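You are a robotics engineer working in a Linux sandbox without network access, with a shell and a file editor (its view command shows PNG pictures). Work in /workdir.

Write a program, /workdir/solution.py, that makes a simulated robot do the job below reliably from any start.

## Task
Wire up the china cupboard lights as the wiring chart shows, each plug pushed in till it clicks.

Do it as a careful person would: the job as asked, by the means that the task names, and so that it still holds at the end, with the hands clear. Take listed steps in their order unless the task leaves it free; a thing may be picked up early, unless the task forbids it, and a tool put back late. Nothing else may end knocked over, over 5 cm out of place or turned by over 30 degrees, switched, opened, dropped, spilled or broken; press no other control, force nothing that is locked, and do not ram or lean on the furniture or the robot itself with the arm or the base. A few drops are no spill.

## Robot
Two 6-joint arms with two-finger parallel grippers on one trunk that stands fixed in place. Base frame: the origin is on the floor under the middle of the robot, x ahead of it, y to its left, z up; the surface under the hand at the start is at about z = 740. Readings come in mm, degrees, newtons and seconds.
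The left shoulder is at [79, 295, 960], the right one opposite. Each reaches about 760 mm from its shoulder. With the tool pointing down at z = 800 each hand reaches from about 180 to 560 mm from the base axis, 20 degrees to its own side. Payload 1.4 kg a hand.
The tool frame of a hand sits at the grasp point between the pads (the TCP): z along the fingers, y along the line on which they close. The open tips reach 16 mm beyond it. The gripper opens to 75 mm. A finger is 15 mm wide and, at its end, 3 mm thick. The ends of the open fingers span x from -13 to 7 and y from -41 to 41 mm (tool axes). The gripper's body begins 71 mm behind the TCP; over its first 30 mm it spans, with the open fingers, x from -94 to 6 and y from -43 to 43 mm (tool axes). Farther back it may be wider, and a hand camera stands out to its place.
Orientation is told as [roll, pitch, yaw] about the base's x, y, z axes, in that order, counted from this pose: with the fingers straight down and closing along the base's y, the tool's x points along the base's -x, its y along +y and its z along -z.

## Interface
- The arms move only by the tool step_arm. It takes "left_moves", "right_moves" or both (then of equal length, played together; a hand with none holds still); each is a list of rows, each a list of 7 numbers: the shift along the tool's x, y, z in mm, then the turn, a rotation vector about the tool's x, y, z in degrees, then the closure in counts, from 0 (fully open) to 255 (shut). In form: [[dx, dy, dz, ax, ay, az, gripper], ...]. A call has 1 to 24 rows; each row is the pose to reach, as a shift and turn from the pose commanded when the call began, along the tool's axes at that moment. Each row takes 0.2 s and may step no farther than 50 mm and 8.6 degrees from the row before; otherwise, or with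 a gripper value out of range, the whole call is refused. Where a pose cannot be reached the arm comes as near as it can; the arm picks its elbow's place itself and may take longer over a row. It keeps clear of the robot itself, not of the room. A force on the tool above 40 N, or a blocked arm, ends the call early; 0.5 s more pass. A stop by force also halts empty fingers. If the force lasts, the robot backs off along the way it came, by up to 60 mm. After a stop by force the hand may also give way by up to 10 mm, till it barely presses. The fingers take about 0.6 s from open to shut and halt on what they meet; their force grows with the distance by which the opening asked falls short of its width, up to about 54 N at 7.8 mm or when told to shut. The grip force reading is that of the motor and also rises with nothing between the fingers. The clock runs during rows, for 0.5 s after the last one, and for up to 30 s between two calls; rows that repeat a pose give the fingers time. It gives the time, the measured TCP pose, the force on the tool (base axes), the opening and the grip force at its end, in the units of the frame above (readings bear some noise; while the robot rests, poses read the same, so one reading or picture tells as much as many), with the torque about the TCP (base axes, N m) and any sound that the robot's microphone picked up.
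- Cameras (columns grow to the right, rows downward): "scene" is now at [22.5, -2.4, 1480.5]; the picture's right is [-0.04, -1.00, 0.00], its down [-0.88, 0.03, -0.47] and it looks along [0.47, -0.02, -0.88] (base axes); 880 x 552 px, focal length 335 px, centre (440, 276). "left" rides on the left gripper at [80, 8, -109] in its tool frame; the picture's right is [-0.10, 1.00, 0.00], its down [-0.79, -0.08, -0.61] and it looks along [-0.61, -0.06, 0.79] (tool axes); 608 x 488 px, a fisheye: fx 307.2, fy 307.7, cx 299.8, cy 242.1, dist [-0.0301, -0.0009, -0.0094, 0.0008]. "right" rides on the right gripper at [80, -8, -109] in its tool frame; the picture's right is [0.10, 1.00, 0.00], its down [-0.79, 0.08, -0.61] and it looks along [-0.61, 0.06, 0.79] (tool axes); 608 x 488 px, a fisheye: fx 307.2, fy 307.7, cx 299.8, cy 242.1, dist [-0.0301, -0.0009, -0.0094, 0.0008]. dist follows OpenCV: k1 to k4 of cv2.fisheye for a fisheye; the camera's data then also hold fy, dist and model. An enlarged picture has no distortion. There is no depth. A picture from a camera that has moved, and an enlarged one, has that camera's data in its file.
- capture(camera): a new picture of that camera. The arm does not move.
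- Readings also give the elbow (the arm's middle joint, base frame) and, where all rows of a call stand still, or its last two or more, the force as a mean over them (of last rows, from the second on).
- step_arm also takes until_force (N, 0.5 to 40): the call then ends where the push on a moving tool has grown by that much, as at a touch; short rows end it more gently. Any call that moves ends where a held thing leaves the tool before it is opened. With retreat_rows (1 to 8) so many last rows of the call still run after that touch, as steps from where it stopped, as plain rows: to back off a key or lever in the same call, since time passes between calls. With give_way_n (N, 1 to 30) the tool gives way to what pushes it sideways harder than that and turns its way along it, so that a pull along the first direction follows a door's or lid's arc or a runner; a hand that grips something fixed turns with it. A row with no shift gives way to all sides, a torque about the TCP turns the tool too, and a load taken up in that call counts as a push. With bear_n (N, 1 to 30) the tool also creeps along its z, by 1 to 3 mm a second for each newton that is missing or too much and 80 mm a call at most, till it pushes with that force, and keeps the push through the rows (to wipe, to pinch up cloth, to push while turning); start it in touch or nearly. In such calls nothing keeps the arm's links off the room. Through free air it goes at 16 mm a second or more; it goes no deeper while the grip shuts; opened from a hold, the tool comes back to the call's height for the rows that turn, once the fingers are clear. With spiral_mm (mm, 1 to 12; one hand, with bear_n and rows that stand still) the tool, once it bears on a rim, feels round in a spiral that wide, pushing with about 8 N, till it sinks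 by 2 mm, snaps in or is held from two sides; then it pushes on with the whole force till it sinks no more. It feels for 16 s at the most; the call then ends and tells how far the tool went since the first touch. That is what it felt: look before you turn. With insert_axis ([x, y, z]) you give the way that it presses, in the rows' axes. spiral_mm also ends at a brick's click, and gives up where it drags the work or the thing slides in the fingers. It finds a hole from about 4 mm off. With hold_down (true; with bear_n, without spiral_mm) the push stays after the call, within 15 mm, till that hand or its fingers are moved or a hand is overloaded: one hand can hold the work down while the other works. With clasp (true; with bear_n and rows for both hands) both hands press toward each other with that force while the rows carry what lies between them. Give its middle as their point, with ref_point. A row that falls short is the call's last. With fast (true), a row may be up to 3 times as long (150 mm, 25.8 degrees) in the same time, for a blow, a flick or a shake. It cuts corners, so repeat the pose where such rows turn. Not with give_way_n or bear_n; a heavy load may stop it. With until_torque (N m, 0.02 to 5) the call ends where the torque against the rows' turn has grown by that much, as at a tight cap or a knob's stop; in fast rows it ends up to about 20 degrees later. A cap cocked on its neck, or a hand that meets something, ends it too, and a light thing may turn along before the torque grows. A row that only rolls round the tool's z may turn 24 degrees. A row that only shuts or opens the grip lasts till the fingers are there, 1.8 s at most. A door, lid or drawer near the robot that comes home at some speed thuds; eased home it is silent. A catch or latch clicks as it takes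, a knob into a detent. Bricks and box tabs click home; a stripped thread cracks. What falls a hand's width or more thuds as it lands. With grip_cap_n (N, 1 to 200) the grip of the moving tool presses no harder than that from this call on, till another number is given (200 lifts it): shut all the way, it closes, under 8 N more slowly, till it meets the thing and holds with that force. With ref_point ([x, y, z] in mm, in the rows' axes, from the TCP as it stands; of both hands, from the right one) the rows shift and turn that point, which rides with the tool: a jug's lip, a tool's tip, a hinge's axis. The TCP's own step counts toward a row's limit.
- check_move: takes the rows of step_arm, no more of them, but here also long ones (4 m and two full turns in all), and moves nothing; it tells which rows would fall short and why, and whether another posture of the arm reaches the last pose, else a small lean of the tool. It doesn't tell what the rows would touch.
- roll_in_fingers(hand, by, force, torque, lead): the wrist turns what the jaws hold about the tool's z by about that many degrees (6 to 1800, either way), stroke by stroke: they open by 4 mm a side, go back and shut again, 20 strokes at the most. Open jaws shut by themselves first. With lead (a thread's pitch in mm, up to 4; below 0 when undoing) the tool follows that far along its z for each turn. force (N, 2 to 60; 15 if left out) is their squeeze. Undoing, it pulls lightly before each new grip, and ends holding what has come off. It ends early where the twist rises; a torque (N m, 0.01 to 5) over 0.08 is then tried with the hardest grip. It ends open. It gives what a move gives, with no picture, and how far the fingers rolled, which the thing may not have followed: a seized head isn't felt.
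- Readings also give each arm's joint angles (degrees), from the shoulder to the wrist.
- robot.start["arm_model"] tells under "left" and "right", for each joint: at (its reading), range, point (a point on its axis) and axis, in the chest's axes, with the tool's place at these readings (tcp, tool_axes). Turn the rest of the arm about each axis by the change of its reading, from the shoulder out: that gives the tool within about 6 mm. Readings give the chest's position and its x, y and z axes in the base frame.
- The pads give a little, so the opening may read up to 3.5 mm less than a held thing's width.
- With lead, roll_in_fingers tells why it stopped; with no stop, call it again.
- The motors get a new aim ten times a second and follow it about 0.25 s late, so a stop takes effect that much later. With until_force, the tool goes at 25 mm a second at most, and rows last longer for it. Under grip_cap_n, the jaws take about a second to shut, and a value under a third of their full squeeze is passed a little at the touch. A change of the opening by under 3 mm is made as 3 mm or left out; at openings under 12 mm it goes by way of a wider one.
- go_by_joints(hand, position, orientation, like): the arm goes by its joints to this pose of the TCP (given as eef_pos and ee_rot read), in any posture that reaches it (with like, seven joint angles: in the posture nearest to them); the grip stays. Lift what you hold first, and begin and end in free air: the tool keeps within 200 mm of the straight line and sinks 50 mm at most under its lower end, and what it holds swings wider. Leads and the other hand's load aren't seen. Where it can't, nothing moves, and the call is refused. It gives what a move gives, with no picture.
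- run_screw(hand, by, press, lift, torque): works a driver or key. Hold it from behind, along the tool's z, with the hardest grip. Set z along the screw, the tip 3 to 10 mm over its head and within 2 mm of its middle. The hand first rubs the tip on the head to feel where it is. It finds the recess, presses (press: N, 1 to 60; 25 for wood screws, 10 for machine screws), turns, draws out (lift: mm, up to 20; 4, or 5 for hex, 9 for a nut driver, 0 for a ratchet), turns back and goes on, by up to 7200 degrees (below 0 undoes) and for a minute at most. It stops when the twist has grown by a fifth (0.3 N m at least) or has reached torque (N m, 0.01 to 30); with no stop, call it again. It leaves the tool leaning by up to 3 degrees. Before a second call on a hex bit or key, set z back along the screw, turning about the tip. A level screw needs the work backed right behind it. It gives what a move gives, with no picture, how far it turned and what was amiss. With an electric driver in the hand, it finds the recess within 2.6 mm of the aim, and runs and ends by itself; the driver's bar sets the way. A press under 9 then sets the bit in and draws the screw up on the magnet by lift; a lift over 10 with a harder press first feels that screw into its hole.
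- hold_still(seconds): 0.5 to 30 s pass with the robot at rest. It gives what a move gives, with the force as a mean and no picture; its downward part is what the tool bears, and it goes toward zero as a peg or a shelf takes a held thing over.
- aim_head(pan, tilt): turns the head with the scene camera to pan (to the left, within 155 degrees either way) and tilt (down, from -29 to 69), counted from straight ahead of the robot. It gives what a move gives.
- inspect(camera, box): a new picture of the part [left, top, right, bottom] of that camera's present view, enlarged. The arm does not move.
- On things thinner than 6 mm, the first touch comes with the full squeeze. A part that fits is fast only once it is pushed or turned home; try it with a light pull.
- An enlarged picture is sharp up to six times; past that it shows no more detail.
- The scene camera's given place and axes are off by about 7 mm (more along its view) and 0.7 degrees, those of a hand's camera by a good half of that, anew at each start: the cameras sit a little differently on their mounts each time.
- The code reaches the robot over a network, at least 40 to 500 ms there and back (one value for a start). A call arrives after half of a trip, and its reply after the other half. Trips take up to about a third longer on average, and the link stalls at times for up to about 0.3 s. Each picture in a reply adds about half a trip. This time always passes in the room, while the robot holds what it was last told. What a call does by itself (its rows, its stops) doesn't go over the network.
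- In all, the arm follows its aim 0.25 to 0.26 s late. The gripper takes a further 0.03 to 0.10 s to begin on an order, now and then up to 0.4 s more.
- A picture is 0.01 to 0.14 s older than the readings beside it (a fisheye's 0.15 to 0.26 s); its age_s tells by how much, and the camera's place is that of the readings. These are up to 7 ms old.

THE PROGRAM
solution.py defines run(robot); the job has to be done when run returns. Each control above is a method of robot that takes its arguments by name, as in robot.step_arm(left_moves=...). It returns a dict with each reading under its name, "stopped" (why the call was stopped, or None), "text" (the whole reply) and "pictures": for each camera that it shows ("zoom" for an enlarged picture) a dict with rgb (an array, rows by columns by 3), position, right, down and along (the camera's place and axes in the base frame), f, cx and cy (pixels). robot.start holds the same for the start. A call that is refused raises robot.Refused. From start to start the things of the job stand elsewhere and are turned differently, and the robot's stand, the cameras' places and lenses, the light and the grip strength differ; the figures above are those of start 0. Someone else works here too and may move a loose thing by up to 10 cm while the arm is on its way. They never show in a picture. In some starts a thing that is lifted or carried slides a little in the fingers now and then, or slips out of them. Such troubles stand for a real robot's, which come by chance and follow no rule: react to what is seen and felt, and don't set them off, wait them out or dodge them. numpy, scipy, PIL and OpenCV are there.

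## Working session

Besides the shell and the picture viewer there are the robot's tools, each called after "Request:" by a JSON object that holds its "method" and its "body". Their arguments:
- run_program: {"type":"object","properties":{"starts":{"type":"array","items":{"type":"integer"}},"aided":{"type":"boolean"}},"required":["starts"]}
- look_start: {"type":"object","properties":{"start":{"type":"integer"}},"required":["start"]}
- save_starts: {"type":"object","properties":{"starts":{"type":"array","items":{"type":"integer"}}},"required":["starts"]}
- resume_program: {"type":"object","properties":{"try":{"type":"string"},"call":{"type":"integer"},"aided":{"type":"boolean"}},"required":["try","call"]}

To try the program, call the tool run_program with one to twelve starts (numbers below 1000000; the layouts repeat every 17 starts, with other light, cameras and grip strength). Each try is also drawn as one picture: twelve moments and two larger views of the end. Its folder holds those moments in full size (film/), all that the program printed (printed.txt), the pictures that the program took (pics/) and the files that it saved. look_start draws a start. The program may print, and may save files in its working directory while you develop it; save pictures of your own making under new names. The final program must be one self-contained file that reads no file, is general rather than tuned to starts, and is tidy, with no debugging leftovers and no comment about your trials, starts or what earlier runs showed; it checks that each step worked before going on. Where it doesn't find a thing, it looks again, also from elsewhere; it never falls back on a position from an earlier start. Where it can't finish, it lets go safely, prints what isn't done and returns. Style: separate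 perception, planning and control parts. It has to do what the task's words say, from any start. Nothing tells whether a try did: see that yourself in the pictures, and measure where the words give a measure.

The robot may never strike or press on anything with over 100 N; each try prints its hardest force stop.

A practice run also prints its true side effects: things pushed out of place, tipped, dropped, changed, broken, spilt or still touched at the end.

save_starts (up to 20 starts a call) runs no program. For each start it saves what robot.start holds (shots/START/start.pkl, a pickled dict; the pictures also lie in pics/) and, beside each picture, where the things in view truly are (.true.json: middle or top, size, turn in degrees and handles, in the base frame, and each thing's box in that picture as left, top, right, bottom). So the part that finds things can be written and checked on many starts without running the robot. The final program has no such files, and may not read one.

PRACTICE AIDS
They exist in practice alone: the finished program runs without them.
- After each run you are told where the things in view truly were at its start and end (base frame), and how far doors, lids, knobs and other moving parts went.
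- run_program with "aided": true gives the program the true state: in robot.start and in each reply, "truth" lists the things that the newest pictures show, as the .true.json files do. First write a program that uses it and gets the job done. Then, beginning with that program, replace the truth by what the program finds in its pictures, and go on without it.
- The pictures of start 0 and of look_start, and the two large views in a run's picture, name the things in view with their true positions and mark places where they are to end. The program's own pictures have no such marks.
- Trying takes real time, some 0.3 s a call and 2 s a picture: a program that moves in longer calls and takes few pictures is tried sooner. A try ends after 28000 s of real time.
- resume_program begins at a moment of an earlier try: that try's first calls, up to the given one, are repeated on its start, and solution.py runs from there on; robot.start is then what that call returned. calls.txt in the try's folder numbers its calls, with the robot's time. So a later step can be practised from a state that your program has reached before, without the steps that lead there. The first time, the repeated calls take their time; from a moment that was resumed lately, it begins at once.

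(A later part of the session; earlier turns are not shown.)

```bash
cd /workdir && cat parts/e_hand.py parts/h_kin.py parts/i_plan.py
```

```text
# ======================================================================================
# Perception: the hand's own fingers, and the plug between them
# ======================================================================================

FINGERTIP = np.array([8.3, 1.7, 13.0])
FINGER_PARTS = (
    [(x, y, 18) for x in (7, -6) for y in (0, 4.5)] + [(10, 0, -10), (8, 10, -6), (-22, 0, -3), (-20, 6, -3)],
    [(10, 0, -10), (8, 10, -6), (-22, 0, -3), (14, 0, -66), (12, 28, -57), (12, 28, -70), (-60, 0, -47), (-84, 20, -58)],
)
PALM = [(x, y, z) for x, z in ((14, -66), (14, -110), (-95, -58), (-95, -110)) for y in (-58, 58)]


def hand_mask(picture, mount, opening):
    """Where the hand hides the room in its own camera's picture; mount is the camera's pose on the tool."""
    mask = np.zeros(picture.rgb.shape[:2], np.uint8)
    parts = [(np.array(part) + [0, opening / 2 - 0.4, 0]) * [1, side, 1] for part in FINGER_PARTS for side in (-1, 1)]
    for corners in parts + [np.array(PALM, float)]:
        steps = np.linspace(0, 1, 7)[:, None]
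        points = np.vstack([a + steps * (b - a) for a, b in itertools.combinations(corners, 2)])
        points = mount.inverse()(points)
        pixels = picture.pixels(points[points[:, 2] > 10])
        cv2.fillConvexPoly(mask, cv2.convexHull(np.round(pixels).astype(np.int32)), 1)
    return mask.astype(np.float32)


def find_fingertips(picture, mount, opening):
    """The camera's true pose on the tool, from where it sees the two dark fingertips; None if it does not."""
    brightness = cv2.GaussianBlur(picture.rgb.max(axis=2), (0, 0), 1.0)
    tips = np.array([(FINGERTIP + [0, opening / 2, 0]) * [1, side, 1] for side in (-1, 1)])
    rays = []
    for tip in tips:
        u, v = np.round(picture.pixels(mount.inverse()(tip))).astype(int)
        n = int(0.075 * picture.focal[0])
        left, top = max(u - n, 0), max(v - n, 0)
        window = brightness[top:v + 2 * n, left:u + n]
        dark, light = np.percentile(window, 3), np.median(window)
        labels, _ = ndimage.label(window < (dark + light) / 2)
        finger = labels == np.argmax(np.bincount(labels[-1], minlength=2)[1:]) + 1
        rows, columns = np.nonzero(finger)
        if light < 1.6 * dark or len(rows) < 30 or rows.min() == 0:
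            return None
        end = rows <= rows.min() + 0.004 * picture.focal[0]
        if np.ptp(columns[end]) > 0.04 * picture.focal[0]:
            return None
        rays.append(mount.R @ picture.rays([left + columns[end].mean(), top + rows.min() - 0.5]))
    across = [np.eye(3) - np.outer(ray, ray) for ray in rays]
    place = np.linalg.solve(sum(across), sum(a @ tip for a, tip in zip(across, tips)))
    return Pose(place, mount.R) if np.linalg.norm(place - mount.p) < 12 else None


PlugFit = namedtuple("PlugFit", "state middle axis support")
PLUG_SHADES = {"white": (1.0, 0.0, 0.0), "red": (0.6, -0.6, 0.0), "blue": (-0.6, 0.0, 0.6)}
FRONT_ARC = np.linspace(-62, 62, 24)
REAR_ARCS = np.r_[np.linspace(-135, -78, 14), np.linspace(78, 135, 14)]


class PlugOutline:
    """Fits the front and rear rims of a held plug to the edges in the hand camera's enlarged picture.

    A plug's state is its middle and the rise and yaw of its axis, in the frame that the camera's pose is in.
    """

    def __init__(self, picture, camera, colour):
        self.picture, self.camera = picture, camera
        self.shade = cv2.GaussianBlur(np.log(picture.rgb + 25) @ np.float32(PLUG_SHADES[colour]), (0, 0), 1.2)

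    @staticmethod
    def axis(state):
        rise = np.radians(state[3])
        return np.cos(rise) * heading(state[4]) + np.sin(rise) * Z

    def rims(self, state):
        """Pixels along the two rims, and the outward directions there."""
        axis, aside = self.axis(state), self.camera.p - state[:3]
        towards = unit(aside - axis * (aside @ axis))
        along = np.r_[np.ones_like(FRONT_ARC), -np.ones_like(REAR_ARCS)][:, None] * (PLUG_LENGTH / 2 - PLUG_CHAMFER)
        angles = np.radians(np.r_[FRONT_ARC, REAR_ARCS])[:, None] + np.array([0.0, 0.01])[:, None, None]
        radial = np.cos(angles) * towards + np.sin(angles) * np.cross(axis, towards)
        pixels, onward = self.picture.pixels(self.camera.inverse()(state[:3] + along * axis + PLUG_RADIUS * radial))
        return pixels, unit(onward - pixels) @ [[0, -1], [1, 0]]

    def search(self, states, sideways, upways):
        """The best few of these states, each also shifted across the view by up to so many pixels."""
        gx, gy = (cv2.Sobel(self.shade, -1, *order) / 8 for order in ((1, 0), (0, 1)))
        maps = []
        for angle in np.arange(24) * np.pi / 12:
            c, s = np.cos(angle), np.sin(angle)
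            fall = np.maximum(-(c * gx + s * gy) - np.abs(c * gy - s * gx), 0).astype(np.float32)
            sharp = np.maximum(fall - cv2.blur(fall, (11, 11)), 0)
            spread = cv2.GaussianBlur(cv2.dilate(sharp / (sharp + 0.008), np.ones((3, 3))), (0, 0), 1.2)
            maps.append(np.pad(spread[::2, ::2], 1))
        maps = np.array(maps)
        shifts = np.array(list(itertools.product(range(-sideways // 2, sideways // 2 + 1),
                                                 range(-upways // 2, upways // 2 + 1))))
        found = []
        for state in states:
            pixels, normals = self.rims(state)
            bins = np.round(np.arctan2(normals[:, 1], normals[:, 0]) * 12 / np.pi).astype(int) % 24
            at = np.clip(np.round(pixels / 2).astype(int) + 1 + shifts[:, None], 0, np.array(maps.shape[:0:-1]) - 1)
            scores = maps[bins, at[..., 1], at[..., 0]].mean(axis=1)
            middle = self.camera.inverse()(state[:3])
            moved = self.picture.rays(self.picture.pixels(middle) + 2 * shifts[scores.argmax()])
            swing = self.camera.R @ np.degrees(np.cross(unit(middle), moved))
            found.append((scores.max(), np.r_[self.camera(moved * np.linalg.norm(middle)), state[3] - swing[1], state[4]]))
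        return [state for _, state in sorted(found, key=lambda f: -f[0])[:5]]

    def refine(self, state, expected, spread):
        """Pull the rims on to the nearest edges, held near the expected state by its spread."""
        for reach in (8, 5, 4, 3, 3):
            pixels, normals = self.rims(state)
            steps = np.arange(-reach - 1, reach + 1.1, 0.5)
            profile = self.picture.sample(pixels[:, None] + steps[:, None] * normals[:, None], self.shade)
            fall = np.maximum(profile[:, :-2] - profile[:, 2:], 0)
            best = np.clip(np.argmax(fall * (1 - 0.4 * (steps[1:-1] / reach) ** 2), axis=1), 1, fall.shape[1] - 2)
            a, b, c = (fall[np.arange(len(best)), best + k] for k in (-1, 0, 1))
            miss = steps[1:-1][best] + np.clip(0.25 * (a - c) / np.minimum(a - 2 * b + c, -1e-9), -0.5, 0.5)
            trust = b ** 2 / (b ** 2 + 0.012 ** 2) * self.picture.shows(pixels) * (np.abs(miss) < reach)
            jacobian = np.stack([((self.rims(state + step)[0] - pixels) * normals).sum(axis=1) / 0.02
                                 for step in 0.02 * np.eye(5)], axis=1)
            change = np.zeros(5)
            for _ in range(5):
                weight = trust / (1 + ((miss - jacobian @ change) / max(1.8, reach / 3)) ** 2)
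                change = np.linalg.solve(jacobian.T @ (weight[:, None] * jacobian) + np.diag(spread ** -2.0),
                                         jacobian.T @ (weight * miss) + (expected - state) / spread ** 2)
            state = state + change
        support = min(weight[:len(FRONT_ARC)].mean(), weight[len(FRONT_ARC):].mean())
        return PlugFit(state, state[:3], self.axis(state), float(support))

    def fit(self, expected):
        """The plug's pose near the expected state; its support is over a half where both rims are clearly seen."""
        ray = unit(expected[:3] - self.camera.p)
        states = [expected + np.r_[depth * ray, rise, 0]
                  for depth in range(-16, 13, 4) for rise in np.arange(-14, 20, 1.2)]
        spread = np.array([10, 3, 10, 15, 3.0])
        return max((self.refine(state, expected, spread) for state in self.search(states, 40, 100)),
                   key=lambda fit: fit.support)

# ======================================================================================
# Planning: what an arm can reach, and how it yields
# ======================================================================================

JOINT_STIFFNESS = np.array([80.0, 80.0, 80.0, 10.0, 10.0, 10.0])  # N m a radian, from the shoulder to the wrist
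WRIST_TORQUE = 5.0  # N m that a wrist joint has left for pushing


class Kinematics:
    """One arm's joints, from the robot's own model of them; poses are in the base frame."""

    def __init__(self, model, chest):
        self.moving = [k for k, axis in enumerate(model["axis"]) if np.any(axis)]
        self.home = np.array(model["at"], float)[self.moving]
        self.limits = np.array(model["range"], float)[self.moving].T
        self.points = chest(np.array(model["point"])[self.moving])
        self.axes = unit(np.array(model["axis"])[self.moving]) @ chest.R.T
        self.tool = chest @ Pose(model["tcp"], Rotation.from_matrix(np.array(model["tool_axes"]).T).as_matrix())

    def forward(self, angles):
        """The tool's pose, and its Jacobian in mm and radians for each radian of the joints."""
        moved, axes, points = Pose(np.zeros(3), np.eye(3)), [], []
        for point, axis, R in zip(self.points, self.axes, turn(self.axes * (angles - self.home)[:, None])):
            axes.append(moved.R @ axis)
            points.append(moved(point))
            moved = moved @ Pose(point - R @ point, R)
        tool = moved @ self.tool
        return tool, np.hstack([np.cross(axes, tool.p - np.array(points)), axes]).T

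    def solve(self, pose, angles=None, margin=3.0):
        """Joint angles for a pose, at least margin inside their limits; None if there are none."""
        angles, weights = self.home if angles is None else angles, np.repeat([1.0, 150.0], 3)
        least = np.inf
        for attempt in range(40):
            tool, jacobian = self.forward(angles)
            miss = weights * np.r_[pose.p - tool.p, np.radians(turn_vector(pose.R @ tool.R.T))]
            size = np.linalg.norm(miss)
            if size < 0.1:
                return angles
            if attempt > 12 and size > 0.97 * least:
                break
            least, jacobian = min(least, size), weights[:, None] * jacobian
            change = np.degrees(np.linalg.solve(jacobian.T @ jacobian + 30 * np.eye(6), jacobian.T @ miss))
            angles = np.clip(angles + change * min(1, 20 / np.abs(change).max()),
                             self.limits[0] + margin, self.limits[1] - margin)
        return None

    def torques(self, angles, force, point):
        """The joint torques with which a point of the tool, given in its own axes, pushes with a force."""
        tool, jacobian = self.forward(angles)
        return jacobian.T @ np.r_[force, np.cross(tool.R @ point, force)] / 1000

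    def most_push(self, angles, direction, point):
        return WRIST_TORQUE / np.abs(self.torques(angles, direction, point)[3:]).max()

    def displacement(self, angles, change):
        """How the tool moves in the base frame when the joints change by so much."""
        return self.forward(angles + change)[0] @ self.forward(angles)[0].inverse()

    def leaning(self, pose, force, point, near):
        """The command that leaves the soft joints at this pose while a point of the tool pushes with a force."""
        angles = self.solve(pose, near, 0.0)
        angles = near if angles is None else angles
        return self.displacement(angles, np.degrees(self.torques(angles, force, point) / JOINT_STIFFNESS)) @ pose


def pose_error(a, b):
    return np.r_[a.p - b.p, turn_vector(a.R @ b.R.T)]


class Calibration:
    """Learns how an arm's readings differ from its true pose in the row frame.

    A Kalman filter holds an offset for each joint and a shift and turn of the row.  What these leave
    unexplained of the last sighting is play in the joints, and holds only until the arm moves far.
    """

    def __init__(self, kinematics, row):
        self.kinematics, self.row = kinematics, row
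        self.state, self.play = np.zeros(12), np.zeros(6)
        self.cover = np.diag(np.array([1.5, 1.5, 1.5, 2.5, 2.5, 2.5, 15, 10, 8, 0.3, 0.3, 0.7]) ** 2)

    def frame(self, state):
        return Pose(state[6:9], turn(state[9:])) @ self.row.inverse()

    def explained(self, reading, angles, state):
        return self.frame(state) @ self.kinematics.displacement(angles, state[:6]) @ reading

    def true_pose(self, reading, angles):
        pose = self.explained(reading, angles, self.state)
        return Pose(pose.p + self.play[:3], turn(self.play[3:]) @ pose.R)

    def in_base(self, pose):
        return self.frame(self.state).inverse() @ Pose(pose.p - self.play[:3], turn(-self.play[3:]) @ pose.R)

    def as_read(self, pose, angles):
        """What the readings say when the tool truly is at this pose, with the joints near these angles."""
        return self.kinematics.displacement(angles, self.state[:6]).inverse() @ self.in_base(pose)

    def learn(self, reading, angles, pose, cover):
        expected = self.explained(reading, angles, self.state)
        jacobian = np.stack([pose_error(self.explained(reading, angles, self.state + step), expected) / 0.01
                             for step in 0.01 * np.eye(12)], axis=1)
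        play = np.diag(np.repeat([1.5, 0.4], 3) ** 2)
        weighed = np.linalg.inv(jacobian @ self.cover @ jacobian.T + play + cover)
        gain, miss = self.cover @ jacobian.T @ weighed, pose_error(pose, expected)
        self.state, self.cover = self.state + gain @ miss, self.cover - gain @ jacobian @ self.cover
        self.play = play @ np.linalg.solve(play + cover, pose_error(pose, self.explained(reading, angles, self.state)))


# ======================================================================================
# Planning: grasps, and room for the hand
# ======================================================================================

WORK_PITCH = -36.0  # the fingers lean toward the units, so that the gripper's body and camera both stay clear
LEVEL = Pose(np.zeros(3), tool_rotation(0, WORK_PITCH, 0))  # the tool, in axes that are level when it plugs in
TIP_DROP = 16.8  # from the TCP down to the lowest corner of a finger
USUAL_HOLD = np.array([11.0, 0.0, PLUG_RADIUS - TIP_DROP, 0.0, 0.0])  # a held plug's state, in the level axes
HOVER = 70.0
ROLLS = (0, 15, -15, 30, -30, 38, -38, 45, -45)
MOST_PUSH = 33.0
FINGER_EDGE = [(10, -57, 26), (8, -10, 8), (6.5, 16, 3), (-5.5, 16, 3), (-20, -2.5, 6), (-30, -17.5, 11),
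               (-45, -34, 17), (-60, -47, 23), (-84, -56, 26)]  # x, z and thickness round a finger's outline

Grip = namedtuple("Grip", "pitch swing cost")  # swing: the hand's yaw less the plug's
PLUGGING_GRIPS = [Grip(WORK_PITCH, swing, cost) for swing, cost in ((0, 0), (12, 8), (-12, 8), (24, 20), (-24, 20))]
TURNING_GRIPS = [Grip(pitch, swing, 10 + swing / 12 + (pitch - WORK_PITCH) / 3)
                 for swing in (0, 180) for pitch in (WORK_PITCH, -18.0, 0.0) if (pitch, swing) != (WORK_PITCH, 0)]


def grasp_pose(middle, yaw, grip):
    """The tool's pose with its fingertips on the table, either side of a plug that lies there."""
    pad = 2 + 4 * grip.pitch / WORK_PITCH
    place = middle - (USUAL_HOLD[0] - 6) * heading(yaw) - pad * heading(yaw + grip.swing)
    return Pose([*place[:2], TIP_DROP], tool_rotation(0, grip.pitch, yaw + grip.swing))


def tip_in_tool(state):
    """The pose of a held plug's pin tip on the tool, x along the plug."""
    R = turn(state[4] * Z) @ turn(-state[3] * Y)
    return LEVEL.inverse() @ Pose(state[:3] + PLUG_NOSE * R[:, 0], R)


def plugging_pose(socket, state, gap, roll):
    """The tool's pose that puts a held plug's tip straight in front of a socket, the hand rolled about the plug."""
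    return Pose(SOCKETS[socket] - gap * X, turn(roll * X)) @ tip_in_tool(state).inverse()


@lru_cache(maxsize=None)
def hand_points(opening):
    edge = np.vstack([np.linspace(a, b, 6) for a, b in zip(FINGER_EDGE, FINGER_EDGE[1:])])
    fingers = [(x, side * (opening / 2 + share * thick), z) for x, z, thick in edge for side in (-1, 1) for share in (0, 1)]
    palm = itertools.product(np.linspace(-96, 12, 6), np.linspace(-52, 52, 5), (-62, -110))
    camera = itertools.product((40, 72, 104), (-22, 0, 22), (-104, -136))
    return np.array([*fingers, *palm, *camera])


def clearance(pose, opening, filled=()):
    """The least distance from the hand to the units and to the plugs in these sockets."""
    points = pose(hand_points(opening))
    boxes = [((0, u.middle - u.width / 2, 0), (UNIT_DEPTH, u.middle + u.width / 2, UNIT_HEIGHT)) for u in UNITS.values()]
    boxes += [((6, u.middle - 32, 0), (UNIT_DEPTH, u.middle + 32, LAMP_HEIGHT)) for u in UNITS.values() if u.name == "LIGHT"]
    boxes += [(SOCKETS[s] - [PLUG_LENGTH + SLEEVE_LENGTH, PLUG_RADIUS, PLUG_RADIUS], SOCKETS[s] + [0, PLUG_RADIUS, PLUG_RADIUS])
              for s in filled]
    low, high = np.array(boxes, float).transpose(1, 0, 2)[:, :, None]
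    return float(np.linalg.norm(np.maximum(np.maximum(low - points, points - high), 0), axis=2).min())


def choose_roll(arm, socket, state, filled):
    """How far to lean the hand sideways at a socket, which shares the push between two wrist joints; or None."""
    options = []
    for roll in ROLLS:
        angles = arm.posture(plugging_pose(socket, state, -PIN_LENGTH - 5, roll))
        if (angles is not None and clearance(plugging_pose(socket, state, -PIN_LENGTH, roll), 20, filled) > 2
                and arm.reaches(plugging_pose(socket, state, 40, roll).shifted(40 * Z))):
            push = min(arm.kinematics.most_push(angles, X, tip_in_tool(state).p), MOST_PUSH)
            hides_row = roll * (SOCKETS[socket][1] - 50) > 0
            options.append((push - 0.03 * abs(roll) - 1.5 * hides_row, roll))
    return max(options)[1] if options else None


def finger_clutter(view, plug, grip, opening):
    """How much of other plugs and cords lies where the fingers come down and close, from 0 to 1."""
    along, aside = np.meshgrid(np.arange(-14.0, 7), np.arange(9.5, opening / 2 + 5))
    ahead = heading(plug.yaw)
    strips = [view.at(view.things, plug.middle + along[..., None] * ahead + side * aside[..., None] * np.cross(Z, ahead))
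              for side in (-1, 1)]
    return min(1.0, sum(strip.sum() for strip in strips) / 120)


def choose_opening(view, plug, grip):
    """The opening to come down with, and the clutter that it meets."""
    needed = PLUG_LENGTH * abs(np.sin(np.radians(grip.swing)))
    options = [(finger_clutter(view, plug, grip, opening + needed), opening + needed) for opening in (30, 25, 21)]
    clutter, opening = min(options, key=lambda option: option[0] - 0.008 * option[1])
    return round(opening), clutter


# ======================================================================================
# Planning: which plug goes where next
# ======================================================================================

TETHER = 275.0  # how far the tails of one lead may be taken apart
Move = namedtuple("Move", "arm plug grip socket spot")  # with a spot (a Plug), it is only laid down there


class Planner:
    def __init__(self, arms):
        self.arms, self.history, self.filled, self.pluggers = arms, [], [], {}

    def arms_for(self, socket):
        if socket not in self.pluggers:
            self.pluggers[socket] = [arm for arm in self.arms if choose_roll(arm, socket, USUAL_HOLD, self.filled) is not None]
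        return self.pluggers[socket]

    def can_grasp(self, arm, plug, grip):
        pose = grasp_pose(plug.middle, plug.yaw, grip)
        return (all(clearance(pose.shifted(rise * Z), 30, self.filled) > 3 for rise in np.linspace(0, HOVER, 8))
                and arm.reaches(pose) and arm.reaches(pose.shifted(HOVER * Z)))

    def wishes(self, survey):
        """Which plugs could go into which sockets next, each as (cost, lead, plug, socket)."""
        begun = [lead for lead in survey.leads if len(lead.sockets) == 1]
        for lead in begun:
            link = next(link for link in WIRING if lead.sockets <= set(link.sockets))
            plug = next(plug for plug in lead.plugs if not plug.socket)
            yield -200.0, lead, plug, next(socket for socket in link.sockets if socket not in lead.sockets)
        filled = {plug.socket for plug in survey.plugs}
        for colour in COLOURS:
            links = [link for link in WIRING if link.colour == colour and not filled & set(link.sockets)]
            leads = sorted((lead for lead in survey.leads if lead.colour == colour and not lead.sockets),
                           key=lambda lead: -sum(plug.middle[1] for plug in lead.plugs))
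            for link, lead in zip(links, leads):
                from_left = sorted(lead.plugs, key=lambda plug: -plug.middle[1])
                cover = self.covering(survey, lead, link)
                for plug, socket in zip(from_left, link.sockets):
                    drag = np.linalg.norm(lead.mate(plug).tail - seated_plug(colour, socket).tail)
                    yield cover + 0.15 * max(0.0, drag - 150), lead, plug, socket

    @staticmethod
    def covering(survey, lead, link):
        """The cost of the loose plugs that this lead will lie across once it is plugged in."""
        left, right = (seated_plug(link.colour, socket).tail[:2] for socket in link.sockets)
        back = np.array([0.74 * np.sqrt(CORD_LENGTH ** 2 - (left[1] - right[1]) ** 2) * 0.85, 0.0])
        t = np.linspace(0, 1, 40)[:, None]
        loop = left + t * t * (3 - 2 * t) * (right - left) - 3 * t * (1 - t) * back
        gaps = [np.linalg.norm(loop - plug.middle[:2], axis=1).min()
                for plug in survey.plugs if not plug.socket and plug not in lead.plugs]
        return float(sum(25 * ramp(-gap, -40, -15) for gap in gaps))

    def next_move(self, survey):
        self.filled, self.pluggers = [plug.socket for plug in survey.plugs if plug.socket], {}
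        options = []
        for cost, lead, plug, socket in self.wishes(survey):
            for arm, grip in itertools.product(self.arms, PLUGGING_GRIPS + TURNING_GRIPS):
                direct = grip in PLUGGING_GRIPS and arm in self.arms_for(socket)
                tried = sum(15 + 25 * (arm is move.arm and grip == move.grip) for move in self.history
                            if move.plug.colour == plug.colour and np.linalg.norm(move.plug.middle - plug.middle) < 20)
                options.append((cost + grip.cost + 45 * (not direct) + tried
                                + 40 * choose_opening(survey.view, plug, grip)[1], direct, lead, arm, plug, grip, socket))
        for _, direct, lead, arm, plug, grip, socket in sorted(options, key=lambda option: option[0]):
            if self.can_grasp(arm, plug, grip):
                spot = None if direct else self.spot(survey, lead, plug, arm, grip, socket)
                if direct or spot:
                    self.history.append(Move(arm, plug, grip, socket, spot))
                    return self.history[-1]
        return None

    def spot(self, survey, lead, plug, arm, grip, socket):
        """A clear place where this arm can lay the plug so that an arm that reaches the socket can take it."""
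        view, mate = survey.view, lead.mate(plug)
        blocked = ((view.things > 0.4) | (view.table == 0)).astype(np.uint8)
        own = np.round(np.vstack([lead.cord.path, plug.middle[:2] + 10 * heading(plug.yaw)[:2]]) - view.corner)
        for a, b in zip(own[:-1].astype(int), own[:-1].astype(int)):
            cv2.circle(blocked, (int(a[1]), int(a[0])), 5, 0, -1)
        room = ndimage.distance_transform_edt(1 - blocked)
        grip = grip._replace(swing=180 * round(grip.swing / 180))
        options = []
        for x, y, yaw in itertools.product(range(-170, -60, 15), range(-400, 481, 15), (0, 20, -20, 45, -45, 70, -70)):
            spot = Plug(plug.colour, np.array([x, y, PLUG_RADIUS]), yaw)
            span = np.linalg.norm(spot.tail - mate.tail)
            if (mate.socket and span > TETHER) or np.linalg.norm(spot.tail - SOCKETS[socket]) > 350:
                continue
            free = view.at(room, spot.middle + np.arange(-20, 21, 10)[:, None] * heading(yaw)).min()
            options.append((abs(yaw) / 2 + 2 * max(0.0, 28 - free) + 0.03 * abs(y - SOCKETS[socket][1])
                            + 0.1 * max(0.0, span - 150) + 0.1 * abs(x + 100), spot))
        known = {}
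        for _, spot in sorted(options, key=lambda option: option[0]):
            key = (spot.middle[0] // 30, spot.middle[1] // 30, spot.yaw)
            if known.get(key, True):
                known[key] = (self.can_grasp(arm, spot, grip) and
                              any(all(self.can_grasp(taker, spot, PLUGGING_GRIPS[k]) for k in (1, 2))
                                  for taker in self.arms_for(socket)))
                if known[key]:
                    return spot
        return None
```

```bash
cd /workdir && cat parts/m_arm.py parts/n_skill.py parts/z_job.py
```

```text
# ======================================================================================
# Control: one arm and its camera
# ======================================================================================

HAND_ZOOM = 100
PARK = np.array([230.0, 490.0, 980.0])  # beside the table and out of the head camera's view, in the base frame
FULL_OPENING = 75.0
JOINT_MARGINS = np.array([5.0, 5, 25, 6, 8, 6])


def closure(opening):
    return int(np.clip(round(255 * (1 - opening / FULL_OPENING)), 0, 255))


def between(a, b, share):
    return Pose(a.p + share * (b.p - a.p), turn(share * turn_vector(b.R @ a.R.T)) @ a.R)


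class Arm:
    """Moves a hand to true poses in the row frame, by keeping track of how far its readings are off."""

    def __init__(self, robot, side):
        self.robot, self.side, self.sign = robot, side, 1 if side == "left" else -1
        start = robot.start
        chest = Pose(start["chest position"], np.array(start["chest axes"]).T)
        self.kinematics = Kinematics(start["arm_model"][side], chest)
        self.calibration, self.snapped = None, False
        self._read(start)
        self.commanded, self.closure = self.reading, closure(self.opening)
        self.lens = Picture(start["pictures"][side])
        self.mount = self.reading.inverse() @ self.lens.stated_pose

    def _read(self, reply):
        self.stopped = reply.get("stopped")
        self.reading = Pose(reply[self.side + "_eef_pos"], tool_rotation(*reply[self.side + "_ee_rot"]))
        self.force = np.array(reply[self.side + "_contact_force"], float)
        self.opening = reply[self.side + "_gripper_width"]
        self.snapped = self.snapped or any(word in str(reply.get("heard")) for word in ("snap", "click"))
        self.angles = np.array(reply[self.side + "_joint angles"], float)[self.kinematics.moving]

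    def set_row(self, row):
        self.calibration = Calibration(self.kinematics, row)

    @property
    def pose(self):
        """Where the tool truly is."""
        return self.calibration.true_pose(self.reading, self.angles)

    @property
    def camera(self):
        return self.pose @ self.mount

    def in_base(self, direction):
        return self.calibration.frame(self.calibration.state).R.T @ direction

    def posture(self, pose):
        """The joint angles for a true pose; None if it is out of reach."""
        return self.kinematics.solve(self.calibration.in_base(pose), margin=JOINT_MARGINS)

    def reaches(self, pose):
        return self.posture(pose) is not None

    def as_read(self, pose):
        angles = self.kinematics.solve(self.calibration.in_base(pose), margin=0.0)
        return self.calibration.as_read(pose, self.angles if angles is None else angles - self.calibration.state[:6])

    def glide(self, targets, step, rest=0):
        """Move the command through these poses along straight lines, by at most step mm a row; False if stopped."""
        poses = [self.commanded]
        for target in targets:
            origin = poses[-1]
            count = int(np.ceil(max(np.linalg.norm(target.p - origin.p) / step, 1e-3,
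                                    np.linalg.norm(turn_vector(target.R @ origin.R.T)) / 7.5)))
            poses += [between(origin, target, k / count) for k in range(1, count + 1)]
        poses = poses[1:] + poses[-1:] * rest
        for first in range(0, len(poses), 24):
            batch = poses[first:first + 24]
            steps = [self.commanded.inverse() @ pose for pose in batch]
            rows = [[*step.p.tolist(), *turn_vector(step.R).tolist(), self.closure] for step in steps]
            self._read(self.robot.step_arm(**{self.side + "_moves": rows}))
            self.commanded = self.reading if self.stopped else batch[-1]
            if self.stopped:
                print("  STOP", self.stopped)
                return False
        return True

    def move(self, *targets, step=25.0, rest=0):
        """Go through true poses in free air; False if the hand was stopped or fell short."""
        if np.linalg.norm(targets[-1].p - self.pose.p) > 100:
            self.calibration.play = np.zeros(6)
        arrived = self.glide([self.as_read(target) for target in targets], step, rest)
        lag = pose_error(self.commanded, self.reading)
        if np.linalg.norm(lag[:3]) > 14 or np.linalg.norm(lag[3:]) > 5:
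            print("  LAG", lag, self.force)
            self.commanded, arrived = self.reading, False
        return arrived

    def nudge(self, target, step=3.0):
        """Change the command by what the tool still lacks of a near pose, which leaves the joints' lag out of it."""
        lacking = pose_error(self.calibration.as_read(target, self.angles), self.reading)
        self.glide([Pose(self.commanded.p + lacking[:3], turn(lacking[3:]) @ self.commanded.R)], step, rest=1)

    def lean(self, anchor, point, forces):
        """From the command that just holds the tool still, push along the row's x with each force in turn."""
        return self.glide([self.kinematics.leaning(anchor, force * self.in_base(X), point, self.angles)
                           for force in forces], 45.0)

    def park(self):
        self.glide([Pose(PARK * [1, self.sign, 1], FINGERS_DOWN)], 45.0)

    def grip(self, opening, rest=4):
        self.closure = closure(opening)
        self.glide([], 1.0, rest)

    def photograph(self, spot=None, size=HAND_ZOOM):
        """The camera's whole view, or an enlarged part of it round a spot given in tool axes."""
        if spot is None:
            return Picture(self.robot.capture(camera=self.side)["pictures"][self.side])
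        middle = np.clip(self.lens.pixels(self.mount.inverse()(spot)), size / 2, self.lens.size - size / 2)
        corner = np.round(middle - size / 2).astype(int)
        reply = self.robot.inspect(camera=self.side, box=[*corner.tolist(), *(corner + size).tolist()])
        return Picture(reply["pictures"]["zoom"])

    def mask(self, picture):
        return hand_mask(picture, self.mount, self.opening + 1.5)

    def locate(self, pictures, taken=()):
        """Correct the tool's pose by the row's landmarks in these pictures; False if they are not seen."""
        found = locate_camera(pictures, self.camera, self.pose.p, [12, 12, 12, 4, 4, 4], (40, 35),
                              [self.mask(picture) for picture in pictures], taken)
        if found:
            self.surprise = np.r_[pose_error(found[0] @ self.mount.inverse(), self.pose)[:3], np.sqrt(np.trace(found[1][:3, :3]))]
            self.calibration.learn(self.reading, self.angles, found[0] @ self.mount.inverse(), found[1])
        return found is not None


# ======================================================================================
# Control: taking, carrying and plugging in
# ======================================================================================

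CARRY_HEIGHTS = (85.0, 115.0)
CARRY_X = -75.0
HELD_WIDTHS = (10.0, 12.8)
GOOD_HOLD = np.array([[6.0, -2, -13.3, -6, -3.5], [17.0, 2, -2.0, 8, 3.5]])
LEAST_SUPPORT = 0.6


class Setback(Exception):
    """A step did not work; the job goes on from a fresh look."""


class Hand:
    """What one arm does with plugs."""

    def __init__(self, arm, filled):
        self.arm, self.filled, self.calibrated = arm, filled, False
        self.colour, self.state = None, USUAL_HOLD

    def calibrate(self):
        """Find the camera's true place on the tool, with the open fingertips in front of the plain table."""
        arm, places = self.arm, []
        arm.closure = 0
        for y in (220, 180, 140, 100, 60, 20):
            above = Pose([-190, arm.calibration.row.inverse()(arm.sign * y * Y)[1], 110], tool_rotation(0, -15, 0))
            arm.move(above, step=45)
            found = find_fingertips(arm.photograph(10 * Z, 230), arm.mount, arm.opening)
            if found:
                places.append(found.p)
            if len(places) > 1 and np.sort(np.linalg.norm(places - np.median(places, axis=0), axis=1))[1] < 1.0:
                break
        if places:
            arm.mount = Pose(np.median(places, axis=0), arm.mount.R)
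        print(arm.side, "mount", *places)
        self.calibrated = True

    def travel(self, target, step):
        """Rise, cross at the lowest height that clears everything, and come down to a pose."""
        arm, start = self.arm, self.arm.pose
        for height in CARRY_HEIGHTS:
            ends = [Pose([min(pose.p[0], CARRY_X), pose.p[1], max(pose.p[2], height)], pose.R) for pose in (start, target)]
            if all(clearance(between(*ends, share), 30, self.filled) > 12 for share in np.linspace(0, 1, 15)):
                break
        if not (arm.move(*ends, step=step) or arm.move(ends[1], step=step)) or not arm.move(target, step=12, rest=1):
            raise Setback("the hand did not get there")

    def find_plug(self, expected):
        """Look for a loose plug with the hand's camera, near where it is expected."""
        arm = self.arm
        picture = arm.photograph()
        reach = 16 if arm.locate([picture], self.filled) else 28
        middle = np.round(expected.middle[:2]).astype(int)
        view = TopView([picture], arm.camera, middle - 80, middle + 80, [arm.mask(picture)])
        near = [plug for plug in view.plugs(expected.colour) if abs(wrap(plug.yaw - expected.yaw)) < 20
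                and np.linalg.norm(plug.middle - expected.middle) < reach]
        if not near:
            raise Setback(f"the {expected.colour} plug is not where it was")
        plug = max(near, key=lambda plug: plug.score)
        print("  see", (plug.middle - expected.middle)[:2], round(plug.score, 2), reach == 16 and arm.surprise)
        return plug, view

    def touch_down(self, pose):
        """Sink to a pose that has the fingertips on the table, barely pressing."""
        arm = self.arm
        if not arm.move(pose.shifted(10 * Z), step=10):
            raise Setback("something is in the way of the fingers")
        arm.nudge(pose.shifted(-0.5 * Z), step=4)
        if arm.pose.p[2] > pose.p[2] + 0.7:
            arm.nudge(pose.shifted(-0.5 * Z))
        print("  down", arm.pose.p - pose.p, arm.force)

    def sight_plug(self, picture=None):
        """The state of the plug between the fingers; None if it is not clearly seen."""
        arm = self.arm
        picture = picture or arm.photograph(LEVEL.inverse()(USUAL_HOLD[:3]))
        fit = PlugOutline(picture, LEVEL @ arm.mount, self.colour).fit(USUAL_HOLD)
        print("  state", fit.state, round(fit.support, 2), arm.opening)
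        return fit.state if fit.support > LEAST_SUPPORT else None

    def take(self, plug, grip):
        """Close the fingers on a loose plug; one that sits badly in them is taken again where it is seen to lie."""
        arm = self.arm
        if not self.calibrated:
            self.calibrate()
        arm.closure = closure(34)
        self.travel(grasp_pose(plug.middle, plug.yaw, grip).shifted(HOVER * Z), step=45)
        plug, view = self.find_plug(plug)
        opening, clutter = choose_opening(view, plug, grip)
        print("  opening", opening, "clutter", round(clutter, 2))
        for attempt in range(3):
            arm.grip(opening, rest=0 if attempt == 0 else 3)
            self.touch_down(grasp_pose(plug.middle, plug.yaw, grip))
            arm.grip(0, rest=5)
            self.colour, self.state = plug.colour, USUAL_HOLD
            if not HELD_WIDTHS[0] < arm.opening < HELD_WIDTHS[1]:
                raise Setback(f"the fingers closed to {arm.opening} mm, which is not one plug")
            state = self.sight_plug() if grip.pitch < -20 and abs(grip.swing) < 90 else None
            if state is None:
                return
            self.state = state
            if np.all(state > GOOD_HOLD[0]) and np.all(state < GOOD_HOLD[1]):
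                return
            tip = arm.pose @ tip_in_tool(state)
            plug = Plug(plug.colour, tip(-PLUG_NOSE * X), yaw_of(tip.R[:, 0]))
            grip = Grip(np.clip(WORK_PITCH - np.degrees(np.arcsin(tip.R[2, 0])), -44, -22), 0, 0)

    def check_grip(self):
        if self.arm.opening < HELD_WIDTHS[0] - 2:
            raise Setback("the plug has slipped out")

    def sight_tip(self, socket):
        """Measure the held plug and the row; gives the pose of the pin's tip, from the socket."""
        arm = self.arm
        self.check_grip()
        pictures = [arm.photograph(), arm.photograph(LEVEL.inverse()(USUAL_HOLD[:3]))]
        if not arm.locate(pictures, self.filled):
            raise Setback("the labels round the socket are not seen")
        state = self.sight_plug(pictures[1])
        if state is None:
            raise Setback("the plug is not seen between the fingers")
        self.state = state
        tip = (arm.pose @ tip_in_tool(state)).shifted(-SOCKETS[socket])
        print("  tip", tip.p, np.degrees(tip.R[1:, 0]), arm.surprise)
        return tip

    def line_up(self, socket, roll):
        """Bring the pin's tip to just in front of the socket, straight."""
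        tip = self.sight_tip(socket)
        for _ in range(6):
            if clearance(plugging_pose(socket, self.state, -PIN_LENGTH, roll), 12, self.filled) < 0.5:
                raise Setback("the plug sits badly in the fingers")
            aside = np.linalg.norm(tip.p[1:])
            if tip.p[0] > -7 and aside < 1.2 and np.degrees(np.linalg.norm(tip.R[1:, 0])) < 2:
                break
            self.arm.nudge(plugging_pose(socket, self.state, 3.5 + np.clip(aside - 2.5, 0, 6), roll))
            tip = self.sight_tip(socket)
        return tip

    def has_entered(self, socket):
        """Whether the line of sight to the pin's tip runs into the socket."""
        tip = self.sight_tip(socket).p
        ray = unit(tip + SOCKETS[socket] - self.arm.camera.p)
        nearest = tip - ray * np.clip(tip[1:] @ ray[1:] / (ray[1:] @ ray[1:]), -2, 2)
        return np.linalg.norm(nearest[1:]) < 1.3 and nearest[0] > -3

    def plug_in(self, socket):
        arm = self.arm
        roll = choose_roll(arm, socket, self.state, self.filled)
        if roll is None:
            raise Setback("the plug sits badly in the fingers")
        self.travel(plugging_pose(socket, self.state, 18, roll), step=20)
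        for _ in range(3):
            tip = self.line_up(socket, roll)
            pin, arm.snapped = tip_in_tool(self.state).p, False
            anchor = arm.commanded.shifted(arm.in_base((1.5 - tip.p[0]) * X - 0.6 * tip.p * [0, 1, 1]))
            arm.glide([anchor], 2.0)
            force, most = 5, min(MOST_PUSH, arm.kinematics.most_push(arm.angles, X, pin))
            arm.lean(anchor, pin, [1, 2, 3, 4, 5, 5])
            entered = arm.snapped or self.has_entered(socket)
            trail = []
            while entered and not arm.snapped and not arm.stopped and force < most + 2:
                step = 2 if force > 8 else 4
                arm.lean(anchor, pin, force + step * np.array([0.33, 0.67, 1, 1]))
                force += step
                trail.append("%d:%.0f/%.1f" % (force, -arm.force[0], arm.pose(pin)[0] - 0.27 * force))
            print("  PUSH", socket, arm.side, "roll", roll, "most", round(most), "force", force, arm.snapped, *trail)
            rest = anchor.shifted(arm.in_base((PIN_LENGTH - 1.5) * X)) if arm.snapped else anchor
            if not arm.stopped:
                arm.lean(rest, pin, np.linspace(force - 2, 0, 7))
            if arm.snapped:
                return
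            self.draw_out(anchor, pin)
        raise Setback("the plug did not click in")

    def draw_out(self, anchor, pin):
        """Pull straight back, harder step by step, until the pin is out of the socket."""
        arm = self.arm
        back = anchor.shifted(arm.in_base(-12 * X))
        arm.glide([back], 4.0)
        for force in range(2, 16, 2):
            if arm.pose(pin)[0] < -4:
                break
            arm.lean(back, pin, [-force])
        arm.glide([back], 10.0, rest=1)

    def lay_down(self, spot, grip):
        pose = grasp_pose(spot.middle, spot.yaw, grip._replace(swing=180 * round(grip.swing / 180)))
        self.travel(pose.shifted(45 * Z), step=20)
        self.check_grip()
        self.arm.locate([self.arm.photograph()], self.filled)
        self.touch_down(pose)

    def let_go(self):
        """Open a little, rise clear and park."""
        arm = self.arm
        if arm.closure > closure(20):
            arm.grip(21)
        self.colour, pose = None, arm.pose
        up = unit(np.cross(X, pose.R[:, 1])) if pose.p[2] > 30 and pose.R[1, 1] > 0.5 else Z
        clear = pose.shifted(28 * up - 6 * X)
        arm.move(clear, step=10)
        arm.move(Pose([min(clear.p[0] - 10, -50), clear.p[1], max(clear.p[2], 130)], pose.R), step=20)
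        arm.park()

    def give_up(self):
        """After a setback: put what is held on the table, straight below, and leave."""
        arm = self.arm
        if self.colour and arm.opening > 3 and arm.pose.p[2] > TIP_DROP + 8:
            pose = arm.pose
            below = Pose([min(pose.p[0], CARRY_X - 20), pose.p[1], TIP_DROP], tool_rotation(0, WORK_PITCH, yaw_of(-pose.R[:, 0])))
            arm.move(Pose([*below.p[:2], pose.p[2]], pose.R), Pose([*below.p[:2], pose.p[2]], below.R), step=10)
            try:
                self.touch_down(below)
            except Setback:
                pass
        self.let_go()


# ======================================================================================
# Control: the job
# ======================================================================================

ROW_SEARCH = np.array([520.0, -70.0, 740.0])  # the middle of the space, in the base frame, in which the row is sought
MOST_MOVES = 40


class Head:
    """Looks the table over with the scene camera."""

    def __init__(self, robot):
        self.robot, self.row, self.camera = robot, Pose(ROW_SEARCH, np.eye(3)), None
        robot.aim_head(pan=0, tilt=60)
        self.lens = Picture(robot.capture(camera="scene")["pictures"]["scene"])

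    def photograph(self):
        """Three enlarged strips that cover the table and the units' fronts."""
        camera = self.camera or self.row.inverse() @ self.lens.stated_pose
        margin, pictures = 0 if self.camera else 70, []
        edges = np.linspace(SURVEY_LOW[1] - margin, SURVEY_HIGH[1] + margin, 4)
        for right, left in zip(edges, edges[1:]):
            corners = [(x, y, z) for x, z in ((SURVEY_LOW[0] + 20, 0), (margin, UNIT_HEIGHT + 10)) for y in (right - 10, left + 10)]
            pixels = self.lens.pixels(camera.inverse()(corners))
            box = np.r_[np.maximum(pixels.min(axis=0), 0), np.minimum(pixels.max(axis=0), self.lens.size)]
            pictures.append(Picture(self.robot.inspect(camera="scene", box=box.astype(int).tolist())["pictures"]["zoom"]))
        return pictures

    def survey(self, filled, earlier):
        pictures = self.photograph()
        stated = pictures[0].stated_pose
        guess = self.row.inverse() @ stated
        found = locate_camera(pictures, guess, guess.p, [60, 120, 15, 0.6, 0.6, 3], (200, 110), taken=filled)
        if found is None:
            raise Setback("the row of units is not seen")
        if self.camera is None:
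            row = stated @ found[0].inverse()
            self.row = Pose([*row.p[:2], (row.p[2] + 2 * ROW_SEARCH[2]) / 3], turn(yaw_of(row.R[:, 0]) * Z))
        self.camera = found[0]
        return Survey(pictures, self.camera, filled, earlier)


def run(robot):
    filled, setbacks = {}, 0
    arms = [Arm(robot, side) for side in ("left", "right")]
    hands = {arm: Hand(arm, filled) for arm in arms}
    for arm in arms:
        arm.park()
    head, planner, survey = Head(robot), Planner(arms), None
    for _ in range(MOST_MOVES):
        survey = head.survey(filled, survey)
        for arm in arms:
            if arm.calibration is None:
                arm.set_row(head.row)
        print("SURVEY", getattr(robot, "n", 0), *["%s%d[%s]" % (l.colour[0], l.cord.cost, " ".join(p.socket[0][0] + p.socket[1] if p.socket else "%d,%d,%d" % (*p.middle[:2], p.yaw) for p in l.plugs)) for l in survey.leads if len(l.sockets) < 2 or l.cord.cost > 40])
        move = planner.next_move(survey)
        if move is None or setbacks > 7:
            break
        print("MOVE", move.arm.side, move.plug.colour, move.plug.middle[:2], move.grip[:2], move.socket, move.spot and (move.spot.middle[:2], move.spot.yaw))
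        hand = hands[move.arm]
        try:
            hand.take(move.plug, move.grip)
            if move.spot:
                hand.lay_down(move.spot, move.grip)
            else:
                hand.plug_in(move.socket)
                filled[move.socket] = move.plug.colour
            hand.let_go()
        except Setback as setback:
            print("SETBACK", getattr(robot, "n", 0), setback)
            setbacks += 1
            hand.give_up()
    print("END", len(filled), "setbacks", setbacks, "moves", len(planner.history))
```

```bash
cd /workdir && cat view.py lib.py exp/rec.py; ls exp runs tmp | head -150
```

```text
# usage: view.py run:call ... [cols=N] [w=608]  (pictures from tapes; hand pictures are turned upright)
exec(open('/workdir/lib.py').read())
exec(open('/workdir/exp/rec.py').read().split('_run=run')[0])
import sys
_T={}
def tape(run):
    if run not in _T: _T[run]=_load(f'/workdir/runs/{run}/tape.pkl')
    return _T[run]
def pic(run,n): return list(_unpack(tape(run)[n][2])['pictures'].values())[0]
def top(run,n):
    pics=[Picture(pic(run,k)) for k in (n-2,n-1,n)]
    g=Pose([520,-70,740],np.eye(3)).inverse()@pics[0].stated_pose
    cam=locate_camera(pics,g,g.p,[60,120,15,.6,.6,3],(200,110))[0]
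    return pics,cam
if __name__=='__main__':
    o=dict(cols=3,w=500); ims=[]
    for a in sys.argv[1:]:
        if '=' in a: k,v=a.split('='); o[k]=int(v); continue
        run,ns=a.split(':'); run=run if 'start' in run else run.replace('_','_start')
        for n in ns.split(','):
            if n[0]=='s':
                pics,cam=top(run,int(n[1:])); xs,ys=np.mgrid[60:-290:-0.75,550:-470:-0.75]; pts=np.stack([xs,ys,0*xs+6],-1); im=np.zeros(pts.shape,np.float32)
                for p in pics:
                    px=p.pixels(cam.inverse()(pts)); m=p.shows(px); im[m]=p.sample(px)[m]
            else:
                e=tape(run)[int(n)]; im=pic(run,int(n))['rgb']
                if e[1].get('camera')!='scene': im=im[::-1,::-1]
            im=np.ascontiguousarray(cv2.resize(im,None,fx=o['w']/im.shape[1],fy=o['w']/im.shape[1],interpolation=cv2.INTER_AREA)).astype(np.float32)
            im=255*(im/255)**0.75
            cv2.putText(im,f'{run} {n}',(4,14),0,0.45,(255,255,0),1); ims.append(im)
    save(tile(ims,o['cols']))
import glob,json,os,pickle
for f in sorted(glob.glob('/workdir/parts/[a-y]_*.py')): exec(compile(open(f).read(),f,'exec'))
np.set_printoptions(precision=2,suppress=True,linewidth=170)
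def P(path):
    d=json.load(open(path[:-4]+'.json')); d['rgb']=np.array(Image.open(path).convert('RGB')); return Picture(d)
def save(a,f='tmp/a.png'): Image.fromarray(np.clip(a,0,255).astype(np.uint8)).save(f)
def unpick(d):
    p=Picture.__new__(Picture); p.__dict__.update(d); p.rgb=p.rgb.astype(np.float32); return p
def log(path):
    L=pickle.load(open(path,'rb'))
    for e in L:
        if 'pics' in e: e['pics']=[unpick(p) for p in e['pics']]
        for k in ('mount','pose','cmd','read'):
            if k in e: e[k]=Pose(*e[k])
    return L
def tile(ims,cols):
    H=max(i.shape[0] for i in ims);W=max(i.shape[1] for i in ims)
    ims=[np.pad(i,((0,H-i.shape[0]),(0,W-i.shape[1]),(0,0))) for i in ims]; ims+=[ims[0]*0]*(-len(ims)%cols)
    return np.vstack([np.hstack(ims[k:k+cols]) for k in range(0,len(ims),cols)])

# ---- practice only: record and replay
import pickle as _pk, json as _js, os as _os, glob as _gl, io as _io
np.set_printoptions(precision=1,suppress=True,linewidth=170)
def _pack(r):
    r=dict(r); r['pictures']={k:{**v,'rgb':cv2.imencode('.png',np.asarray(v['rgb'],np.uint8),[cv2.IMWRITE_PNG_COMPRESSION,1])[1]} for k,v in (r.get('pictures') or {}).items()}; return r
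def _unpack(r):
    r=dict(r); r['pictures']={k:{**v,'rgb':cv2.imdecode(v['rgb'],1)} for k,v in r['pictures'].items()}; return r
def _load(path):
    out=[]
    with open(path,'rb') as f:
        try:
            while True: out.append(_pk.load(f))
        except (EOFError,_pk.UnpicklingError): pass
    return out
class EndOfTape(BaseException): pass
class Tape:
    def __init__(s,robot,old=None,upto=0):
        s.robot,s.n,s.old=robot,0,[]
        s.Refused=robot.Refused if robot else type('Refused',(Exception,),{})
        if robot and robot.start['clock']>0:
            j=_js.load(open('/workdir/exp/resume.json')); old,upto=j['try'],j['call']
        if old: s.old=_load(f'/workdir/runs/{old}/tape.pkl')[:upto+1]
        s.out=open('tape.pkl','wb') if robot else None
        s.start=_unpack(s.old[0][2]) if s.old else robot.start
        s.put(('start',{},_pack(s.start)))
    def put(s,e):
        if s.out: _pk.dump(e,s.out); s.out.flush()
    def __getattr__(s,name):
        def call(**kw):
            s.n+=1
            if s.n<len(s.old):
                e=s.old[s.n]
                if e[0]!=name: print('TAPE MISMATCH',s.n,e[0],name); raise EndOfTape()
                s.put(e); return _unpack(e[2])
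            if not s.robot: raise EndOfTape()
            r=getattr(s.robot,name)(**kw); s.put((name,kw,_pack(r))); return r
        return call
_run=run
def run(robot):
    _run(Tape(robot))
exp:
base.py
block.py
block2.py
collect.py
common.py
explore006.py
ins1.py
ins2.py
rec.py
resume.json
side.py

runs:
002_start1
003_start4
004_start4
005_start0
005_start1
005_start10
005_start11
005_start12
005_start2
005_start3
005_start5
005_start6
005_start7
005_start8
005_start9
006_start4
007_start4
008_start4
009_start0
009_start4
009_start9
010_start0
011_start4
011_start9
012_start9
013_start9
014_start0
014_start4
015_start4
016_start4
017_start4
018_start0
018_start15
018_start4
018_start9

tmp:
a.png
b.png
coll.py
em.py
k.txt
loc_014_start0.pkl
loc_014_start4.pkl
m.png
m0.png
m1.png
m2.png
q.py
q2.py
views.pkl
```

```bash
cd /workdir && ls start0/pics shots | head -40; grep -h -E "SURVEY|MOVE|SETBACK|PUSH|END" runs/018_start0/printed.txt | cut -c1-220
```

```text
shots:
0
1
10
11
12
13
14
15
16
2
3
4
5
6
7
8
9

start0/pics:
000_left.json
000_left.png
000_right.json
000_right.png
000_scene.json
000_scene.png
SURVEY 7 r10[-62,166,10 -53,117,10] b8[-58,-110,-26 -91,-147,-26] w6[-114,377,26 -93,332,26] w6[-129,-349,-14 -118,-301,-12] w7[-54,-39,0 -58,12,0]
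MOVE left blue [ -91.7 -147.1] (-36.0, 0) ('splitter', 'IN') None
  PUSH ('splitter', 'IN') left roll 38 most 33 force 13 True 9:8/3.5 11:10/4.0 13:10/7.2
SURVEY 44 r9[-53,117,10 -62,166,10] b12[sIN -90,-41,-30] w6[-114,377,26 -93,332,26] w6[-129,-350,-14 -118,-301,-12] w12[-54,-35,-20 -56,17,-22]
MOVE left blue [-90.3 -41.2] (-36.0, 0) ('dimmer', 'OUT') None
  PUSH ('dimmer', 'OUT') left roll -45 most 31 force 15 True 9:8/3.2 11:10/3.4 13:11/5.4 15:11/7.9
SURVEY 80 r17[-63,169,-4 -43,145,-4] w6[-129,-350,-14 -118,-301,-12] w6[-114,377,26 -93,332,26] w8[-85,34,-74 -64,126,-68]
MOVE left white [-64.1 126.7] (-36.0, 0) ('splitter', 'B') None
SETBACK 90 the hand did not get there
SURVEY 99 r9[-63,169,-4 -50,149,6] w6[-114,377,26 -93,332,26] w6[-129,-350,-14 -118,-301,-12] w10[-107,19,-114 -105,91,-108]
MOVE left white [-107.8   19. ] (-36.0, 0) ('light B', 'B') None
SETBACK 102 the white plug is not where it was
SURVEY 108 r9[-63,169,-4 -50,149,6] w6[-129,-350,-14 -118,-301,-12] w6[-114,377,26 -93,332,26] w10[-107,19,-114 -105,91,-108]
MOVE left white [-105.9   91.9] (-36.0, 0) ('splitter', 'B') None
  PUSH ('splitter', 'B') left roll 15 most 33 force 5 False
  PUSH ('splitter', 'B') left roll 15 most 33 force 15 True 9:7/3.1 11:10/3.2 13:12/3.8 15:11/8.3
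SURVEY 177 r7[-57,154,12 -62,170,-2] w10[sB -79,11,-82] w6[-129,-350,-14 -117,-301,-14] w6[-114,377,26 -93,332,26]
MOVE left white [-79.2  11.8] (-36.0, 0) ('light B', 'B') None
SETBACK 180 the white plug is not where it was
SURVEY 186 r7[-58,154,12 -62,170,-2] w10[sB -79,11,-82] w6[-114,377,26 -93,332,26] w6[-129,-350,-14 -118,-301,-12]
MOVE left white [-79.2  11.8] (-36.0, 12) ('light B', 'B') None
SETBACK 189 the white plug is not where it was
SURVEY 195 r7[-57,154,12 -62,170,-2] w10[sB -79,11,-82] w6[-129,-350,-14 -118,-301,-12] w7[-114,377,26 -93,332,26]
MOVE left white [-79.2  11.8] (-36.0, -12) ('light B', 'B') None
SETBACK 198 the white plug is not where it was
SURVEY 204 r7[-58,154,12 -62,170,-2] w11[sB -79,11,-82] w6[-114,377,26 -93,332,26] w6[-129,-350,-14 -118,-301,-12]
MOVE left white [-79.2  11.8] (-36.0, 24) ('light B', 'B') None
SETBACK 207 the white plug is not where it was
SURVEY 213 r7[-58,154,12 -62,170,-2] w10[sB -79,11,-82] w6[-114,377,26 -93,332,26] w6[-129,-350,-14 -118,-301,-12]
MOVE left white [-79.2  11.8] (-36.0, -24) ('light B', 'B') None
SETBACK 216 the white plug is not where it was
SURVEY 222 r7[-58,154,12 -62,170,-2] w11[sB -79,11,-82] w6[-129,-350,-14 -118,-301,-12] w6[-114,377,26 -93,332,26]
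MOVE left white [-79.2  11.8] (-36.0, 0) ('light B', 'B') None
SETBACK 225 the white plug is not where it was
SURVEY 231 r7[-57,154,12 -62,170,-2] w11[sB -79,11,-82] w6[-129,-350,-14 -117,-301,-14] w6[-114,377,26 -93,332,26]
END 3 setbacks 8 moves 12
```

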